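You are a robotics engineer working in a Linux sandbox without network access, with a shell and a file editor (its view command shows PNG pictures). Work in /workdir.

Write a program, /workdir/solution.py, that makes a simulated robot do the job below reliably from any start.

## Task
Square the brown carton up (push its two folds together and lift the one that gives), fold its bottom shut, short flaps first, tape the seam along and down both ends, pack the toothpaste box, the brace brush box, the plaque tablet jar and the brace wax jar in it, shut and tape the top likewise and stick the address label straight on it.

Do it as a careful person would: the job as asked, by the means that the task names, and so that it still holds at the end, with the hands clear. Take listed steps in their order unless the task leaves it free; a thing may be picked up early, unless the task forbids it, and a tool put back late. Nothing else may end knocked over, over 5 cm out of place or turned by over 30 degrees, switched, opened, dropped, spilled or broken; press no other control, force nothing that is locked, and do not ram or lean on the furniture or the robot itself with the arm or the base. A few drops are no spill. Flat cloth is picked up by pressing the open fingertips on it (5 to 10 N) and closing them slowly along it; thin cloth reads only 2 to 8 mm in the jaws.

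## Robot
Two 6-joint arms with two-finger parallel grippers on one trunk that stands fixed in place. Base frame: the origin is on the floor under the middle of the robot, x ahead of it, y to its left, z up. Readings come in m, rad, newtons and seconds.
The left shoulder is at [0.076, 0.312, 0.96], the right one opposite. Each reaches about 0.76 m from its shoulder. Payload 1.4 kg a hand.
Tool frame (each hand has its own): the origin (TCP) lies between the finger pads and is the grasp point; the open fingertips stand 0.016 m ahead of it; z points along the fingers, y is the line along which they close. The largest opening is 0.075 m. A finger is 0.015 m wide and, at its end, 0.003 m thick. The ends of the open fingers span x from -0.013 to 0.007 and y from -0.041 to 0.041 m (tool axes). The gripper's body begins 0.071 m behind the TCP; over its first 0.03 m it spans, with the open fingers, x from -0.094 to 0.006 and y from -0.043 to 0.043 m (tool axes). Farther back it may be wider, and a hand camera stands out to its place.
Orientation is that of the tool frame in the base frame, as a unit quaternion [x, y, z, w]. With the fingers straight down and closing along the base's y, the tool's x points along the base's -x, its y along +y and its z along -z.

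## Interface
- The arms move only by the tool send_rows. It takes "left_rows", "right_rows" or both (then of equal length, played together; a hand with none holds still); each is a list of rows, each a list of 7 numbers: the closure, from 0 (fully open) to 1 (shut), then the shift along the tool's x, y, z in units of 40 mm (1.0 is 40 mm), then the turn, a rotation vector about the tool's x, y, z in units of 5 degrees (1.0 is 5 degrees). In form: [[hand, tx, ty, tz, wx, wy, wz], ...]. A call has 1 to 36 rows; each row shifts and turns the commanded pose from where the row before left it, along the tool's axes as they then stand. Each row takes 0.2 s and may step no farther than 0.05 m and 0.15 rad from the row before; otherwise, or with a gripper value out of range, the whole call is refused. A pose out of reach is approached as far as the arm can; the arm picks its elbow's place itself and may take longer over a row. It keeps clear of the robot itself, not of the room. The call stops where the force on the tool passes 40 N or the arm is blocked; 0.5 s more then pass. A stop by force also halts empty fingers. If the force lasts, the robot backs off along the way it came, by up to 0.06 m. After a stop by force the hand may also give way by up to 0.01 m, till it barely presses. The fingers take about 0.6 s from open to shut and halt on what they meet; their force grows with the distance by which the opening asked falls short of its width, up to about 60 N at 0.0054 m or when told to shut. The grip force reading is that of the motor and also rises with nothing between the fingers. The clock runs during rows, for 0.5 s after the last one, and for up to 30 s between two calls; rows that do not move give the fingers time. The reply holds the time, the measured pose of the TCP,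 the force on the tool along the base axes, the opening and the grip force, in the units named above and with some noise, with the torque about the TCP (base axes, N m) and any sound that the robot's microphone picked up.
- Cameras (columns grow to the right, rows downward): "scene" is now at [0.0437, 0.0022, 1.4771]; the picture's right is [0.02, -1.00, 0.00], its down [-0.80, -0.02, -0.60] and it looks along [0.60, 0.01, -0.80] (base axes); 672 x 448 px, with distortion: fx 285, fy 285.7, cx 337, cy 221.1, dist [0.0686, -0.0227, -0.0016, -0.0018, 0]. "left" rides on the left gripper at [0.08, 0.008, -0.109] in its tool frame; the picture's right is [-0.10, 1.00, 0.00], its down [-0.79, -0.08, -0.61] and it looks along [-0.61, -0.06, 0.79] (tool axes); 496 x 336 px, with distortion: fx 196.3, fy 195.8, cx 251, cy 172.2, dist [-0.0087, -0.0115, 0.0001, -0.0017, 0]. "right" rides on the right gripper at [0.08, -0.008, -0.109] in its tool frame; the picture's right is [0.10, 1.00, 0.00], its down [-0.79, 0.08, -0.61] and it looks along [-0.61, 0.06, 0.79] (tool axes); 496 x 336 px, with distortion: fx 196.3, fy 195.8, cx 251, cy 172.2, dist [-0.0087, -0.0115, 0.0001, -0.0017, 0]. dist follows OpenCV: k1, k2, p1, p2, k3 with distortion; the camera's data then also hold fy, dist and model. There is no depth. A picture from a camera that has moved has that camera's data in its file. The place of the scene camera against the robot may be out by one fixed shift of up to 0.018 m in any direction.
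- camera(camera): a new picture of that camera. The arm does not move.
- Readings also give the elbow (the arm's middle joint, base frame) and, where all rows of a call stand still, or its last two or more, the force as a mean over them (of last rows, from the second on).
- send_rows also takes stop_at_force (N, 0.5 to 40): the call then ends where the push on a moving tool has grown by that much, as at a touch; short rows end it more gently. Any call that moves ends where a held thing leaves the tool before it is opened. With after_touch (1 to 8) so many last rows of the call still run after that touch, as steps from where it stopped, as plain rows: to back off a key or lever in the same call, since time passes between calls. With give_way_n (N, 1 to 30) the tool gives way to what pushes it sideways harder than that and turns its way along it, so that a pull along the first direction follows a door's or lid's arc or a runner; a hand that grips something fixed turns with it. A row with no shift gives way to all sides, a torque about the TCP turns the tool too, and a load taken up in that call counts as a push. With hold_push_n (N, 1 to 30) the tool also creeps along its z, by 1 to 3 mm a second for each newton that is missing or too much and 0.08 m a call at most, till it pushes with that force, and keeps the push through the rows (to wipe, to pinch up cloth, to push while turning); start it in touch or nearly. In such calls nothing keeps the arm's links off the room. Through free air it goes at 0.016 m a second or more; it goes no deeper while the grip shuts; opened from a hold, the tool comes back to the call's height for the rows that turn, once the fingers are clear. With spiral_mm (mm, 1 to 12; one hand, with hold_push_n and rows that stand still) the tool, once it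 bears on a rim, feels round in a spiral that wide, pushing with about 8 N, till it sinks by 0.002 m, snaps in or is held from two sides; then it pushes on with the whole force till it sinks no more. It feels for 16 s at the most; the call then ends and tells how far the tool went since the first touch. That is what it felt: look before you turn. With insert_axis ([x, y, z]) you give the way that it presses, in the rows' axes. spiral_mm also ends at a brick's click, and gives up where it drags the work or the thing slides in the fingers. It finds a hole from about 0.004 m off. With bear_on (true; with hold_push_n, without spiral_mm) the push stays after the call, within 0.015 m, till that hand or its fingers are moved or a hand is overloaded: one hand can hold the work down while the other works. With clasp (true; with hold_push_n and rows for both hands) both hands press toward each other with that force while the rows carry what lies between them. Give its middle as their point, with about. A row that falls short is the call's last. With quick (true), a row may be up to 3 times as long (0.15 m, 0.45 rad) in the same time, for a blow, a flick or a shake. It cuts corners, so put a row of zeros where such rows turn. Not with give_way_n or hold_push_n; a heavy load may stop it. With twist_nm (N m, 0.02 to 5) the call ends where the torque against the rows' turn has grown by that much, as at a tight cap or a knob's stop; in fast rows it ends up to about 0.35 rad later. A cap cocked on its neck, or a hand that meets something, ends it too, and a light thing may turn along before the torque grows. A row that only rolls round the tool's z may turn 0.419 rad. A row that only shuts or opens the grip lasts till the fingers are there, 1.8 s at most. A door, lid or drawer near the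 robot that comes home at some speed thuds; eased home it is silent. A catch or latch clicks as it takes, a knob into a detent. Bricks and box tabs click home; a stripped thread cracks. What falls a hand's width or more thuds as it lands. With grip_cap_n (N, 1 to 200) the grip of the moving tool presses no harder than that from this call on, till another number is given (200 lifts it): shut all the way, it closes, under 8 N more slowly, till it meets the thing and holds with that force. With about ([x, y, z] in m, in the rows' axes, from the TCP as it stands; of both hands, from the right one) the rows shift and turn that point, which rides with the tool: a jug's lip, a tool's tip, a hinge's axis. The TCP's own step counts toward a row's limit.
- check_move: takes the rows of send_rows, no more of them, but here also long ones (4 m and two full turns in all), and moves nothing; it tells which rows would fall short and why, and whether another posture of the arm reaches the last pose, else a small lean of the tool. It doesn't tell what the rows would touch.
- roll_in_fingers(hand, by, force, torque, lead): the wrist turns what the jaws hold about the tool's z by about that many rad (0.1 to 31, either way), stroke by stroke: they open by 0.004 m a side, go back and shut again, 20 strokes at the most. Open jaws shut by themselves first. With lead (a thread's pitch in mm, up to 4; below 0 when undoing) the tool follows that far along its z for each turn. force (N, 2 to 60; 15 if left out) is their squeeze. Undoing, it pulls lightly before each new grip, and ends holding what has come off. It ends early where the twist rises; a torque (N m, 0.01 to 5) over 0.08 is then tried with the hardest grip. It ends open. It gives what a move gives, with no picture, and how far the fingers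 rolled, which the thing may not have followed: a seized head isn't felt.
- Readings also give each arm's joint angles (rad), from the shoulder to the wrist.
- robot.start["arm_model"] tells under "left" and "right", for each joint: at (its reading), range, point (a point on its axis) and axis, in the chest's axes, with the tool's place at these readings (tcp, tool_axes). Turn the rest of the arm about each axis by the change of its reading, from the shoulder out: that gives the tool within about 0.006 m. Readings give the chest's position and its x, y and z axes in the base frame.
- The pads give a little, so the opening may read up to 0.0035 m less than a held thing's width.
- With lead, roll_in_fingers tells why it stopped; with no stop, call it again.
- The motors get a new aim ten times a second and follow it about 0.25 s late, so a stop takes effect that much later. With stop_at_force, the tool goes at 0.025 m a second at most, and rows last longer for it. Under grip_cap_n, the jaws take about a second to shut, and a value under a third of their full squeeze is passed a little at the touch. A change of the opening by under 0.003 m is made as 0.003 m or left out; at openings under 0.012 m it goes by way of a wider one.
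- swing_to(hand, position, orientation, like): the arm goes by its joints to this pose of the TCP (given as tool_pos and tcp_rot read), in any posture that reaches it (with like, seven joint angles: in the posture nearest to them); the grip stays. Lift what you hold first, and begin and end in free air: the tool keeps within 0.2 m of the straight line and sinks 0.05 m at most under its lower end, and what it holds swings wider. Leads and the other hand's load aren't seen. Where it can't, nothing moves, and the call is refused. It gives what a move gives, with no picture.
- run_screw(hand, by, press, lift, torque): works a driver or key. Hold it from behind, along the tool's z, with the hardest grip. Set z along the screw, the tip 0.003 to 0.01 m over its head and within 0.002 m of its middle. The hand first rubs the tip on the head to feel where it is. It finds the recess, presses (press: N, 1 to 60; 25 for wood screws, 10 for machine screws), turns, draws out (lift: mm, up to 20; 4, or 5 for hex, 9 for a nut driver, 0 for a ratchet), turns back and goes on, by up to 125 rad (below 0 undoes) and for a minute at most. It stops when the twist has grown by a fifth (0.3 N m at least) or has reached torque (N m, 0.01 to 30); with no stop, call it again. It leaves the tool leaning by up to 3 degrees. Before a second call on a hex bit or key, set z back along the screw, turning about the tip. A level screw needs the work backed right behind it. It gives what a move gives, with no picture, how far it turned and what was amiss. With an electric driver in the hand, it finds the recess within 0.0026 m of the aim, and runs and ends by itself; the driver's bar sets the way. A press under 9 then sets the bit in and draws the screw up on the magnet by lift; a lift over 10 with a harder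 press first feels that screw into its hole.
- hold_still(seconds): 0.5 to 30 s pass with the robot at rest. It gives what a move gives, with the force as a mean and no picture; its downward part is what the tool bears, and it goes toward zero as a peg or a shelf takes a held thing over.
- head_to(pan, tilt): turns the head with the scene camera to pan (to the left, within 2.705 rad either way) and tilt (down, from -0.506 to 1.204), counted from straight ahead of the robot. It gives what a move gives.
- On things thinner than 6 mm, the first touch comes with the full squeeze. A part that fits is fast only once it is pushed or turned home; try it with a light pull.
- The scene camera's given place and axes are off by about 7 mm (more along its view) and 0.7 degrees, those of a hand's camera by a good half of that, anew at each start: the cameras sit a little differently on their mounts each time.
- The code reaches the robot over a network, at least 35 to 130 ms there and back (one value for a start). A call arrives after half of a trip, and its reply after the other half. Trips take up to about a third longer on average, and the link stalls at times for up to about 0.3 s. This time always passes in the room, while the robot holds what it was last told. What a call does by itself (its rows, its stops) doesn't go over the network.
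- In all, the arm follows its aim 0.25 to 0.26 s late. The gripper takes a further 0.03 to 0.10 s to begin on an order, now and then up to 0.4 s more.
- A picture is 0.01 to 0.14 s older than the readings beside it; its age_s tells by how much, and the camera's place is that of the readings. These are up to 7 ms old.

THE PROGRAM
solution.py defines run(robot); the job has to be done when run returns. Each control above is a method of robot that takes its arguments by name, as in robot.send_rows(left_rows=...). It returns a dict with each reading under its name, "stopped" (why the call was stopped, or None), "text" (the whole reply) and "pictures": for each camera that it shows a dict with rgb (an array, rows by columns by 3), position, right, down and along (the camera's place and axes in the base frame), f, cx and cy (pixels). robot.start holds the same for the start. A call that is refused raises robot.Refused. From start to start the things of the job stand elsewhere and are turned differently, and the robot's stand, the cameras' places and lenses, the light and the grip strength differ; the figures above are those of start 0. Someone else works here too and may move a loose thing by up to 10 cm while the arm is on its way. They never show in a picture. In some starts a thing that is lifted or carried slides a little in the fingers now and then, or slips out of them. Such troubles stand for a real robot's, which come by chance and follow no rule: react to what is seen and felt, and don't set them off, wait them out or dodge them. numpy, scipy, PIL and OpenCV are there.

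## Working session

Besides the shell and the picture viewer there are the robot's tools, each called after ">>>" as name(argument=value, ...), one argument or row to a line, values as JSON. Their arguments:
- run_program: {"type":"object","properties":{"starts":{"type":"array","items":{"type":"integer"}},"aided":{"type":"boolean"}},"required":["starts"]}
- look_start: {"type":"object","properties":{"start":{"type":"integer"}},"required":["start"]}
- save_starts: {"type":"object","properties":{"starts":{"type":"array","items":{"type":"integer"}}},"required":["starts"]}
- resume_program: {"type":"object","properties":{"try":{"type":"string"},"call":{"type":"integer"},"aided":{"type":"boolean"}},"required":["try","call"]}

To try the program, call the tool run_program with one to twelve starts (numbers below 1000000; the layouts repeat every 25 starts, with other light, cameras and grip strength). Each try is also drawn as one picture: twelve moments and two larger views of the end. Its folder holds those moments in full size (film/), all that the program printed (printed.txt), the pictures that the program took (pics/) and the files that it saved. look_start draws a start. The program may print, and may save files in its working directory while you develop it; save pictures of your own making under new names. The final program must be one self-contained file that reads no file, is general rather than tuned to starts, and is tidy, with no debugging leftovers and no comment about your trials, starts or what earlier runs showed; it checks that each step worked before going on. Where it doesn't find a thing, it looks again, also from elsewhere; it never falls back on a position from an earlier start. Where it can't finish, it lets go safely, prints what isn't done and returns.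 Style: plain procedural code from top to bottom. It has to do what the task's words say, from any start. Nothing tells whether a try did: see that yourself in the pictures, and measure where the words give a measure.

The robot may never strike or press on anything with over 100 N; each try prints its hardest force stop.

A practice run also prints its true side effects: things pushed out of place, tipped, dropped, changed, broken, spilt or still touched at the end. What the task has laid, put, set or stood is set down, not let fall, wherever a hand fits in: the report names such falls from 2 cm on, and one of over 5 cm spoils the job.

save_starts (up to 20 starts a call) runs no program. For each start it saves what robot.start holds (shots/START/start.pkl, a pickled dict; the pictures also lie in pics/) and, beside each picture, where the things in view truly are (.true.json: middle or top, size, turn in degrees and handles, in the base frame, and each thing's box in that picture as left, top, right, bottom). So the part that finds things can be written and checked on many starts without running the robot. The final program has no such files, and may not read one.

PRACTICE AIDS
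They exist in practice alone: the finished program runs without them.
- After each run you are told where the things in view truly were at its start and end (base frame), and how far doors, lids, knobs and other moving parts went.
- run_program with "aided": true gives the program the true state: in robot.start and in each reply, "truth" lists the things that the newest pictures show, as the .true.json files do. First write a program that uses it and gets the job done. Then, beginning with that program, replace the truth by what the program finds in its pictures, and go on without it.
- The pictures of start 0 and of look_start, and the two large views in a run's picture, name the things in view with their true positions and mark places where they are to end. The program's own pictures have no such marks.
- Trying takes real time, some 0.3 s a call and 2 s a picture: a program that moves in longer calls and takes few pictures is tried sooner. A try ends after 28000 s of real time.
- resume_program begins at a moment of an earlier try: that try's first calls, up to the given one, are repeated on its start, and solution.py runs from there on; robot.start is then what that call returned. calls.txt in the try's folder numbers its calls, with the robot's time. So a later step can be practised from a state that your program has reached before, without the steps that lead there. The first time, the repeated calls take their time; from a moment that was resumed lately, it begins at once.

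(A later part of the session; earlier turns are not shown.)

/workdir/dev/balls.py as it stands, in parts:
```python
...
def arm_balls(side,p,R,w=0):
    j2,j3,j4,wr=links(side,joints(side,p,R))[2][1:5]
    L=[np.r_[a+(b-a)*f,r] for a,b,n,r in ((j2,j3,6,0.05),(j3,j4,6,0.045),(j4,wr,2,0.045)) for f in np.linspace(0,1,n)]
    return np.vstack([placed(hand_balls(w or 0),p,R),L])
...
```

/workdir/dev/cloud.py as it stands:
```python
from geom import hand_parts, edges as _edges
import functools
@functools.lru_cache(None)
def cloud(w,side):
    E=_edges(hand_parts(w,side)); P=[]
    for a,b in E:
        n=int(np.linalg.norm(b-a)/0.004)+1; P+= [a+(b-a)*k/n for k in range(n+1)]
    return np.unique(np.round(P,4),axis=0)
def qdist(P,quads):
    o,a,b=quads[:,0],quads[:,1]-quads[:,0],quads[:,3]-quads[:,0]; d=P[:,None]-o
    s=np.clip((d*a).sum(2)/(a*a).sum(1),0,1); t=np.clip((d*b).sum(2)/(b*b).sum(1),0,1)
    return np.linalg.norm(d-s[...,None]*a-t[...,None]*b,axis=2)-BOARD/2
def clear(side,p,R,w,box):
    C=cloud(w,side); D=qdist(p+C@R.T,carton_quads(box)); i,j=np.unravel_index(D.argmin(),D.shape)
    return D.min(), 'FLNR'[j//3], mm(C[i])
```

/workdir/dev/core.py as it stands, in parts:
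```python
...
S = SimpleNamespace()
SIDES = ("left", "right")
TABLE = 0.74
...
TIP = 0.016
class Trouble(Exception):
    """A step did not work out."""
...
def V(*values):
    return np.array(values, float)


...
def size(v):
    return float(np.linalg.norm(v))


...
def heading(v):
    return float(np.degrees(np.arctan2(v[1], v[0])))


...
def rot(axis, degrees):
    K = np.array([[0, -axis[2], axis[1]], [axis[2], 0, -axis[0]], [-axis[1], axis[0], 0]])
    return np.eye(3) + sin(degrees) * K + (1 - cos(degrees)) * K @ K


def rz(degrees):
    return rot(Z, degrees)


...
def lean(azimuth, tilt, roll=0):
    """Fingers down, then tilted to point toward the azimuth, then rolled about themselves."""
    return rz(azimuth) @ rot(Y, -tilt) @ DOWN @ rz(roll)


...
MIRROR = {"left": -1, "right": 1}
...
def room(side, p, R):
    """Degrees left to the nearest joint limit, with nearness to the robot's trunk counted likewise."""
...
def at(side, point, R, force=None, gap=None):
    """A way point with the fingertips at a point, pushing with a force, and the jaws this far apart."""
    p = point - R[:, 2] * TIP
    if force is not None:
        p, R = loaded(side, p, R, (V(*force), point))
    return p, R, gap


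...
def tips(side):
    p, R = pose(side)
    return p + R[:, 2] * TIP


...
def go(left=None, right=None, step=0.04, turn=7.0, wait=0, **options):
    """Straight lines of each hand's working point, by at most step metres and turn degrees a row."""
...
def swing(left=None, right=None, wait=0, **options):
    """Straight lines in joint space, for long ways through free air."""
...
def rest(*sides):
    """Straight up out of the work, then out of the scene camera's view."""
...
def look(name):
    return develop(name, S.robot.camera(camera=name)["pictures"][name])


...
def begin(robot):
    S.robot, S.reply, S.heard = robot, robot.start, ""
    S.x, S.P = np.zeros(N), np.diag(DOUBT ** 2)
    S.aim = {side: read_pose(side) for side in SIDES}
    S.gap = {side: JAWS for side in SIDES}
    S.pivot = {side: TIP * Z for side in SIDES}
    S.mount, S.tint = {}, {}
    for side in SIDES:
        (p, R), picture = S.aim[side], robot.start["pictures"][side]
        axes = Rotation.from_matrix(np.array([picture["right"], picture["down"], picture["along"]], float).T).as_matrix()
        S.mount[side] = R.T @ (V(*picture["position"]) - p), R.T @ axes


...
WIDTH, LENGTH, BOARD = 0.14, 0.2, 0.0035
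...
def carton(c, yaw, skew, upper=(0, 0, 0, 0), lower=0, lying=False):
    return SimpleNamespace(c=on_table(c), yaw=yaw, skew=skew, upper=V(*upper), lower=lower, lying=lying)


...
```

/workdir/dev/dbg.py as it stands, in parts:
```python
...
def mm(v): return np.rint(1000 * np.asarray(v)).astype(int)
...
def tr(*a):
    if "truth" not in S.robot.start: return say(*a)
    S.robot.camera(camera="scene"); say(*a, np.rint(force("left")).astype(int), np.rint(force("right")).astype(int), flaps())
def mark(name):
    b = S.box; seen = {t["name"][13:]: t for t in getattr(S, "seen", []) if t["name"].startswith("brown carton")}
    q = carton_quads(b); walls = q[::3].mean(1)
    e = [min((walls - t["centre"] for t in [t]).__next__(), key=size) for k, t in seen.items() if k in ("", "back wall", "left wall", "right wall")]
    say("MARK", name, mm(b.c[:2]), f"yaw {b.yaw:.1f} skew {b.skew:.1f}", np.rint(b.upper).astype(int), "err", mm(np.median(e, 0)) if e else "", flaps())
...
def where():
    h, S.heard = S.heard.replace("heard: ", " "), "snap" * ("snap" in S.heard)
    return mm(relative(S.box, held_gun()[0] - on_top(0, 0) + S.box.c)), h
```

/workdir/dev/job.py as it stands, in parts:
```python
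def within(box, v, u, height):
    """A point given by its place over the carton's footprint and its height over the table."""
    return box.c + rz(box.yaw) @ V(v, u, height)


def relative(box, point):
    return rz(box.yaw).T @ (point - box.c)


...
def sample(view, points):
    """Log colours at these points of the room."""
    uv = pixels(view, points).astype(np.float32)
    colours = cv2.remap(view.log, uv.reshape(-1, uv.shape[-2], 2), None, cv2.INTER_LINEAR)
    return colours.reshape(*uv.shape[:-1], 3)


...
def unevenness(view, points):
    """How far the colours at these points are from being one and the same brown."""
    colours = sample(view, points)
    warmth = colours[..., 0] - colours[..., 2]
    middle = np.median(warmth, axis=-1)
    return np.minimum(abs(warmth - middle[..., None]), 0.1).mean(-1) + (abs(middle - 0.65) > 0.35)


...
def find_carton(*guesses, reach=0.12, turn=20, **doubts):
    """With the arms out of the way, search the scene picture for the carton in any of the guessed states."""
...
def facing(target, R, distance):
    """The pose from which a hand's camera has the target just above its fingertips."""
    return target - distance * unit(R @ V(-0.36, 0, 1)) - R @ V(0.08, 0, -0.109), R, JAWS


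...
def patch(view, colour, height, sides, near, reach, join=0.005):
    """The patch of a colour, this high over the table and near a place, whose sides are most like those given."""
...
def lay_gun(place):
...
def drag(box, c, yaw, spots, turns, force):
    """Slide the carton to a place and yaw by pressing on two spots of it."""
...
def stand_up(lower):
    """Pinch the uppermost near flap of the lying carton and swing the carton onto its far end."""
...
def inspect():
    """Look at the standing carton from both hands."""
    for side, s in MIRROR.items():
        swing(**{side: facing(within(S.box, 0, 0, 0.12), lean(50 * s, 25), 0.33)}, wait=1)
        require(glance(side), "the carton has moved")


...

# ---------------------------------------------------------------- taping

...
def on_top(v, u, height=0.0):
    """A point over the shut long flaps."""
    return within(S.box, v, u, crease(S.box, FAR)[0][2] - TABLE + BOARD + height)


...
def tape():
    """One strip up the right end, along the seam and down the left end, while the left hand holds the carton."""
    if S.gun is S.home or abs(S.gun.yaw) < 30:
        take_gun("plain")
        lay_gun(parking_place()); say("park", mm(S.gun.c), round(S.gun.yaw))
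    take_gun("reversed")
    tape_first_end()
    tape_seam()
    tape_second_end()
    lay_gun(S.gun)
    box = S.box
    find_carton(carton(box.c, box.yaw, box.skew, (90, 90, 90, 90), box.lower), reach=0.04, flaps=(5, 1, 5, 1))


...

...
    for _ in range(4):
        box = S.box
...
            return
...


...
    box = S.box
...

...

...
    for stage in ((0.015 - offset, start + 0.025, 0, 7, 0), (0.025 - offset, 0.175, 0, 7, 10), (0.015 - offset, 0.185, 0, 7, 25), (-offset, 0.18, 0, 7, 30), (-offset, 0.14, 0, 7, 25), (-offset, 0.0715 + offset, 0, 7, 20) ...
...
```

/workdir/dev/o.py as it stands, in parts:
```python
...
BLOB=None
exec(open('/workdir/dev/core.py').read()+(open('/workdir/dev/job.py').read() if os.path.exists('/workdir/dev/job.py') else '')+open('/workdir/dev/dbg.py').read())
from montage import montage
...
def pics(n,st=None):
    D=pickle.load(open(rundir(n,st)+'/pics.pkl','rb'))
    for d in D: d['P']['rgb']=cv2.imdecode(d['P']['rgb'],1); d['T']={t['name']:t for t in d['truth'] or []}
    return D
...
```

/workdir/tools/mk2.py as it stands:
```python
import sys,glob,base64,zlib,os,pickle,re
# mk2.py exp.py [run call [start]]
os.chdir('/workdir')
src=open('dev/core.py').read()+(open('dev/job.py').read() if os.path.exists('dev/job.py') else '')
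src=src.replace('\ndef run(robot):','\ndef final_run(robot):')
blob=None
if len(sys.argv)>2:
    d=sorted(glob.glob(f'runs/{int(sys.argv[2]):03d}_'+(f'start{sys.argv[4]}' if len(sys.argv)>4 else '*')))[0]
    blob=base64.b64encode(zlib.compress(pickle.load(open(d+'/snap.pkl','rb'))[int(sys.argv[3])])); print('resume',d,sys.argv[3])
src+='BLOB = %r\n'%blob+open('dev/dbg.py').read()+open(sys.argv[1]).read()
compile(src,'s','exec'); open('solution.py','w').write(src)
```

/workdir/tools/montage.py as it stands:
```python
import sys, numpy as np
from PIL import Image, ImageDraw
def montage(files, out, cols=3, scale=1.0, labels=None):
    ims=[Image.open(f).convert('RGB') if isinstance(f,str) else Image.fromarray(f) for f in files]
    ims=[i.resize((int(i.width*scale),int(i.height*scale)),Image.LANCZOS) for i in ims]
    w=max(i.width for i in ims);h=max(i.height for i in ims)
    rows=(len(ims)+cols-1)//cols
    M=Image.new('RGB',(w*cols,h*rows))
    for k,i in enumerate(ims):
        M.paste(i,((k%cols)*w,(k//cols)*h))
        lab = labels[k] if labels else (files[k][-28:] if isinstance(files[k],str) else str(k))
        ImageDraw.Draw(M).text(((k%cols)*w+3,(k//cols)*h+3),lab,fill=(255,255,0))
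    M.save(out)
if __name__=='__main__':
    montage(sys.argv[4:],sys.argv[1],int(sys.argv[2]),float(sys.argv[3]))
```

```bash
cd /workdir
python3 - <<'E'
s=open('dev/job.py').read()
a=s.index('# ---------------------------------------------------------------- taping')
s+='''

# ---------------------------------------------------------------- turning the carton over

def bring_round(c, yaw):
    """Turn and slide the shut carton by two corners of its top."""
    for _ in range(4):
        box = S.box
        if size(box.c - c) < 0.015 and abs(box.yaw - yaw) < 5:
            return
        height = on_top(0, 0)[2] - TABLE
        drag(box, c, yaw, {"left": (0.045, 0.075, height), "right": (-0.045, -0.075, height)}, {"left": lean(-45, 30), "right": lean(40, 30)}, 3)
        find_carton(box, reach=0.06, turn=30, flaps=1)
    raise Trouble("the carton does not slide round")


def tumble():
    """Clasp the upturned carton by its ends, off its middle, so that it swings onto its far side when lifted."""
    box = S.box
    G, offset, start = rz(box.yaw), 0.042, 0.116

    def clasp(*stages):
        return {side: [at(side, within(box, v, -s * (LENGTH / 2 + BOARD + clear), height),
                          G @ rot(Y, roll) @ lean(72 * s, 83, 90 * s), s * force * G[:, 1], 0)
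                       for v, height, clear, force, roll in stages] for side, s in MIRROR.items()}

    swing(**clasp((-offset, 0.2, 0.05, 0, 0)))
    go(**clasp((-offset, start + 0.03, 0.03, 0, 0), (-offset, start, 0.02, 0, 0)), step=0.02)
    go(**clasp((-offset, start, -0.003, 0, 0), (-offset, start, 0, 7, 0)), step=0.004); tr("clasp", *[mm(relative(box, tips(s))) for s in SIDES])
    for stage in ((0.015 - offset, start + 0.025, 0, 7, 0), (0.025 - offset, 0.175, 0, 7, 10), (0.015 - offset, 0.185, 0, 7, 25), (-offset, 0.18, 0, 7, 30), (-offset, 0.14, 0, 7, 25), (-offset, 0.0715 + offset, 0, 7, 20)):
        go(**clasp(stage), step=0.006, turn=3); tr("tumble", *[mm(relative(box, tips(s))) for s in SIDES])
    go(**clasp((-offset, 0.0715 + offset, 0, 0, 20), (-offset, 0.0715 + offset, 0.025, 0, 20)), step=0.006)
    go(**clasp((-offset, 0.2, 0.06, 0, 0)))
    find_carton(carton(within(box, 0.01 - offset, 0, 0), box.yaw, 180 - box.skew, lower=90, lying=True), reach=0.08, skew=1)
'''
open('dev/job.py','w').write(s)
E
cat > tmp/t.py <<'E'
exec(open('dev/o.py').read()); exec(open('dev/balls.py').read())
for c in (V(0.43,0.0),V(0.43,-0.07),V(0.46,0.07)):
  box=carton(c,0,90)
  for az,ln in ((72,83),(78,83),(72,88)):
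    out=[]
    for roll in (-20,0,20,40):
      r=[]
      for v,h in ((-0.042,0.116),(-0.02,0.185),(-0.042,0.2)):
        for side,s in MIRROR.items():
            p,R,_=at(side,within(box,v,-s*0.1035,h),rot(Y,roll)@lean(az*s,ln,90*s)); r.append(room(side,p,R))
      p,R,_=at('left',within(box,-0.042,0.1035,0.113),rot(Y,roll)@lean(-az,ln,-90)); B=arm_balls('left',p,R)
      out.append((roll,round(min(r)),mm((B[:,2]-B[:,3]).min()-TABLE).item(), np.round(R[:,2],2).tolist()))
    print(c,az,ln,*out)
E
python3 tmp/t.py
```

```text
[0.43 0.  ] 72 83 (-20, -12, 63, [0.33, -0.94, -0.01]) (0, 14, 77, [0.31, -0.94, -0.12]) (20, 19, 64, [0.25, -0.94, -0.22]) (40, 18, 54, [0.16, -0.94, -0.29])
[0.43 0.  ] 78 83 (-20, 3, 67, [0.24, -0.97, -0.04]) (0, 13, 77, [0.21, -0.97, -0.12]) (20, 13, 59, [0.15, -0.97, -0.19]) (40, 12, 46, [0.08, -0.97, -0.23])
[0.43 0.  ] 72 88 (-20, -30, 52, [0.3, -0.95, 0.07]) (0, -7, 68, [0.31, -0.95, -0.03]) (20, 18, 55, [0.28, -0.95, -0.14]) (40, 17, 47, [0.21, -0.95, -0.23])
[ 0.43 -0.07] 72 83 (-20, -11, 63, [0.33, -0.94, -0.01]) (0, 7, 77, [0.31, -0.94, -0.12]) (20, 11, 64, [0.25, -0.94, -0.22]) (40, 15, 54, [0.16, -0.94, -0.29])
[ 0.43 -0.07] 78 83 (-20, 0, 67, [0.24, -0.97, -0.04]) (0, 5, 77, [0.21, -0.97, -0.12]) (20, 9, 59, [0.15, -0.97, -0.19]) (40, 12, 46, [0.08, -0.97, -0.23])
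[ 0.43 -0.07] 72 88 (-20, -49, 52, [0.3, -0.95, 0.07]) (0, -8, 68, [0.31, -0.95, -0.03]) (20, 8, 55, [0.28, -0.95, -0.14]) (40, 11, 47, [0.21, -0.95, -0.23])
[0.46 0.07] 72 83 (-20, -5, 63, [0.33, -0.94, -0.01]) (0, 9, 77, [0.31, -0.94, -0.12]) (20, 12, 64, [0.25, -0.94, -0.22]) (40, 15, 54, [0.16, -0.94, -0.29])
[0.46 0.07] 78 83 (-20, 3, 67, [0.24, -0.97, -0.04]) (0, 5, 77, [0.21, -0.97, -0.12]) (20, 9, 59, [0.15, -0.97, -0.19]) (40, 12, 46, [0.08, -0.97, -0.23])
[0.46 0.07] 72 88 (-20, -39, 33, [0.3, -0.95, 0.07]) (0, -1, 68, [0.31, -0.95, -0.03]) (20, 8, 55, [0.28, -0.95, -0.14]) (40, 11, 47, [0.21, -0.95, -0.23])
```

```bash
cd /workdir; python3 - <<'E'
s=open('dev/job.py').read()
s=s.replace('''    """How far the colours at these points are from being one and the same brown."""
    colours = sample(view, points)
    warmth = colours[..., 0] - colours[..., 2]
    middle = np.median(warmth, axis=-1)
    return np.minimum(abs(warmth - middle[..., None]), 0.1).mean(-1) + (abs(middle - 0.65) > 0.35)''','''    """How far the colours at these points are from being one and the same brown, or tape."""
    colours = sample(view, points)
    warmth = colours[..., 0] - colours[..., 2]
    middle = np.median(warmth, axis=-1)
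    off = warmth - middle[..., None]
    return np.where(S.taped & (off > 0.28), 0, np.minimum(abs(off), 0.1)).mean(-1) + (abs(middle - 0.65) > 0.35)''')
s=s.replace('''    lay_gun(S.gun)
    box = S.box''','''    lay_gun(S.gun)
    box, S.taped = S.box, True''')
s=s.replace("(-offset, 0.14, 0, 7, 25), (-offset, 0.0715 + offset, 0, 7, 20))","(-offset, 0.14, 0, 7, 20), (-offset, 0.0715 + offset, 0, 7, 10))").replace("0.0715 + offset, 0, 0, 20), (-offset, 0.0715 + offset, 0.025, 0, 20)","0.0715 + offset, 0, 0, 10), (-offset, 0.0715 + offset, 0.025, 0, 10)")
s+='''

# ---------------------------------------------------------------- packing

def eased(side, point, R, axis=None):
    """R, tilted away from the robot about an axis as little as lets the wrist reach the point."""
    if axis is None:
        axis = rz(heading(point - V(0.06, -0.3 * MIRROR[side], 0))) @ Y
    return max((rot(axis, -tilt) @ R for tilt in range(0, 46, 3)), key=lambda Q: min(room(side, point - TIP * Q[:, 2], Q), 6))
'''
open('dev/job.py','w').write(s)
s=open('dev/core.py').read()
s=s.replace('''    S.robot, S.reply, S.heard = robot, robot.start, ""''','''    S.robot, S.reply, S.heard, S.taped = robot, robot.start, "", False''')
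open('dev/core.py','w').write(s)
E
cat > dev/e1.py <<'E'
def main():
    S.taped = True
    bring_round(S.bench.c, 0); mark("round")
    tumble(); mark("lying"); S.round = 1
    stand_up(90); mark("up"); inspect(); mark("inspected"); rest()
    for name, az in (("toothpaste box", -90), ("brace brush box", -90), ("plaque tablet jar", 0), ("brace wax jar", 0)):
        c = V(*TRUTH[name]["centre"]); R = eased("left", c + 0.08 * Z, lean(az, 0), Y)
        swing(left=facing(c, R, 0.2), wait=1); look("left")
E
python3 tools/mk2.py dev/e1.py 73 246
```

```text
resume runs/073_start1 246
```

>>> resume_program(
  try="runs/073_start1",
  call=246,
  aided=true,
)

```text
start 1: the program ran to its end; ended at 578 s after 68 calls; force stops 0; side effects: none; picture: runs/078_start1/film.png
truly, at the start (base frame, m): brown carton middle [0.454, 0.01, 0.742], turned -90.0 degrees; toothpaste box middle [0.559, 0.249, 0.759], turned -91.0 degrees; brown carton inside top [0.409, 0.01, 0.813], turned -90.0 degrees; brace brush box middle [0.476, 0.251, 0.755], turned -91.0 degrees; plaque tablet jar middle [0.382, 0.292, 0.764], turned -91.0 degrees; brace wax jar middle [0.381, 0.214, 0.76], turned -91.0 degrees; address label middle [0.452, -0.475, 0.815], turned -99.0 degrees; folded teal t-shirt middle [0.444, 0.482, 0.792], turned -90.0 degrees; folded teal t-shirt middle [0.445, 0.483, 0.771], turned -89.0 degrees; label feeder middle [0.483, -0.479, 0.777], turned -99.0 degrees; folded teal t-shirt middle [0.449, 0.476, 0.75], turned -91.0 degrees; red tape gun middle [0.463, -0.299, 0.769], turned 2.0 degrees; brown carton back bottom flap middle [0.368, -0.13, 0.751], turned to 0.0 degrees (shut 90.0, open 0.0); white goods tray middle [0.461,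 0.251, 0.745], turned -91.0 degrees; brown carton back wall middle [0.454, -0.13, 0.751], turned to 178.0 degrees (shut 90.0, open 0.0)
truly, at the end (base frame, m): brown carton middle [0.488, 0.02, 0.792], turned -81.0 degrees; toothpaste box middle [0.559, 0.249, 0.759], turned -91.0 degrees; brace brush box middle [0.476, 0.251, 0.755], turned -91.0 degrees; plaque tablet jar middle [0.382, 0.292, 0.764], turned -91.0 degrees; brace wax jar middle [0.381, 0.214, 0.76], turned -91.0 degrees; address label middle [0.452, -0.475, 0.815], turned -99.0 degrees; brown carton left top flap middle [0.401, 0.105, 0.875], turned to 0.6 degrees (shut 90.0, open 0.0); brown carton left wall middle [0.401, 0.106, 0.792], turned to 87.2 degrees (shut 90.0, open 0.0); white goods tray middle [0.461, 0.251, 0.745], turned -91.0 degrees; brown carton left bottom flap middle [0.409, 0.071, 0.746], turned to 90.0 degrees (shut 90.0, open 0.0); brown carton front top flap middle [0.491, 0.02, 0.879], turned to -3.8 degrees (shut 90.0, open 0.0); brown carton front bottom flap middle [0.453, 0.014, 0.742], turned to 90.2 degrees (shut 90.0, open 0.0); brown carton back top flap middle [0.349, -0.01, 0.879], turned to 1.3 degrees (shut 90.0, open 0.0); brown carton back wall middle [0.348, -0.01, 0.792], turned to 92.8 degrees (shut 90.0, open 0.0); brown carton back bottom flap middle [0.383, -0.004, 0.742], turned to 90.3 degrees (shut 90.0, open 0.0); brown carton right bottom flap middle [0.427, -0.06, 0.746], turned to 90.0 degrees (shut 90.0, open 0.0)
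truly, parts that move: brown carton back bottom flap turns from 90 (shut) to 0 (open) degrees: 0 at the start, 0 to 90.3 on the way, 90.3 at the end; brown carton back wall turns from 90 (shut) to 0 (open) degrees: 178 at the start, 92.7 to 178 on the way, 92.8 at the end; brown carton left wall turns from 90 (shut) to 0 (open) degrees: 87.3 at the start, 87.2 to 87.3 on the way, 87.2 at the end; brown carton left bottom flap turns from 90 (shut) to 0 (open) degrees: 92 at the start, 90 to 92 on the way, 90 at the end; brown carton right bottom flap turns from 90 (shut) to 0 (open) degrees: 90.8 at the start, 90 to 90.8 on the way, 90 at the end; brown carton front bottom flap turns from 90 (shut) to 0 (open) degrees: 90.3 at the start, 90.2 to 90.3 on the way, 90.2 at the end; brown carton right wall turns from 90 (shut) to 0 (open) degrees: 87.3 at the start, 87.2 to 87.3 on the way, 87.2 at the end; brown carton left top flap turns from 90 (shut) to 0 (open) degrees: 0.7 at the start, 0.6 to 0.7 on the way, 0.6 at the end
[256]   scene ['16/44', '19/45', '-8/23', '1/29', '14/41'] 0.66
[267]   scene ['17/46', '16/45', '-4/27', '2/32', '1/31'] 0.63
[267] MARK round [468   4] yaw 4.3 skew 92.3 [49 91 53 90] err [-1  5  0] LW=87 |[397  -3 861] -86 90
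[271] clasp [-42 104 114] [ -41 -108  120] [0 9 0] [ 0 -9  1] BBF=90 FBF=90 LBF=92 LW=87 RBF=91 |[401  -6 861] -85 90
[273] tumble [-30 103 133] [ -28 -108  140] [-1  8 -3] [ 1 -9 -1] BBF=90 FBF=90 LBF=92 LW=87 RBF=91 |[413  -6 885] -85 100
[275] tumble [-20 103 167] [ -17 -109  174] [-1  7 -1] [ 1 -7 -2] BBF=90 FBF=90 LW=87 RBF=90 |[433  -5 934] -86 140
[277] tumble [-28 104 176] [ -29 -109  183] [-1  8 -2] [ 0 -8 -1] BBF=90 FBF=90 LW=87 RBF=90 |[430  -4 948] -88 156
[279] tumble [-41 104 173] [ -43 -108  180] [ 0  9 -1] [ 2 -9  0] BBF=90 FBF=90 LW=87 RBF=90 |[419  -4 947] -88 161
[281] tumble [-42 104 138] [ -42 -108  142] [0 8 0] [ 0 -8  0] BBF=90 BTF=2 FBF=90 LW=87 RBF=90 |[420  -4 911] -87 165
[283] tumble [-41 104 114] [ -41 -108  117] [0 8 0] [ 0 -8  0] BBF=90 FBF=90 LW=87 RBF=90 |[428  -4 886] -87 180
[287]   scene ['32/49', '32/49', '32/49', '30/46', '30/47'] 0.67
[287] MARK lying [426  -5] yaw 2.4 skew 87.2 [2 0 1 0] err [0 5 0] LW=87 |[426  -4 885] -88 180
[289]   sight left 27/0.62/64 [ 1 -1 -1] [ 0.5  0.3 -0.2] [0 1]
[293] pinched 0.003 [1 0 2] [0 1 1] FTF=-18 LW=87 |[434  -5 890] -86 173
[295] hang [-1  1 -1] [0 1 0] FTF=-7 LW=87 |[481  23 808] -80 89
[297] down [1 2 1] [0 0 1] FTF=-2 LW=87 |[488  19 795] -81 90
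[301]   scene ['24/56', '21/52', '-5/29', '14/46', '15/49'] 0.70
[301] MARK up [417   9] yaw 9.3 skew 86.9 [-7  4  1  1] err [-1  4  0] LW=87 |[488  20 792] -81 90
[303]   sight left 49/0.56/116 [ 0 -2  2] [ 0.1 -0.   0.1] [0 1]
[305]   sight right 55/0.62/127 [-1  0  1] [-0.2 -0.2 -0.1] [0 0]
[305] MARK inspected [417  11] yaw 9.0 skew 87.2 [-6  1  1  0] err [-1  5  0] FTF=-4 LW=87 |[488  20 792] -81 90
```

```bash
cd /workdir
cat > tmp/t.py <<'E'
exec(open('dev/o.py').read())
D=pics(78); L=[d for d in D if d['name']=='left'][-4:]
montage([np.ascontiguousarray(d['P']['rgb']) for d in L],'tmp/m.png',2,1.3,[str(d['n']) for d in L])
E
python3 tmp/t.py
```

```text
(no output)
```

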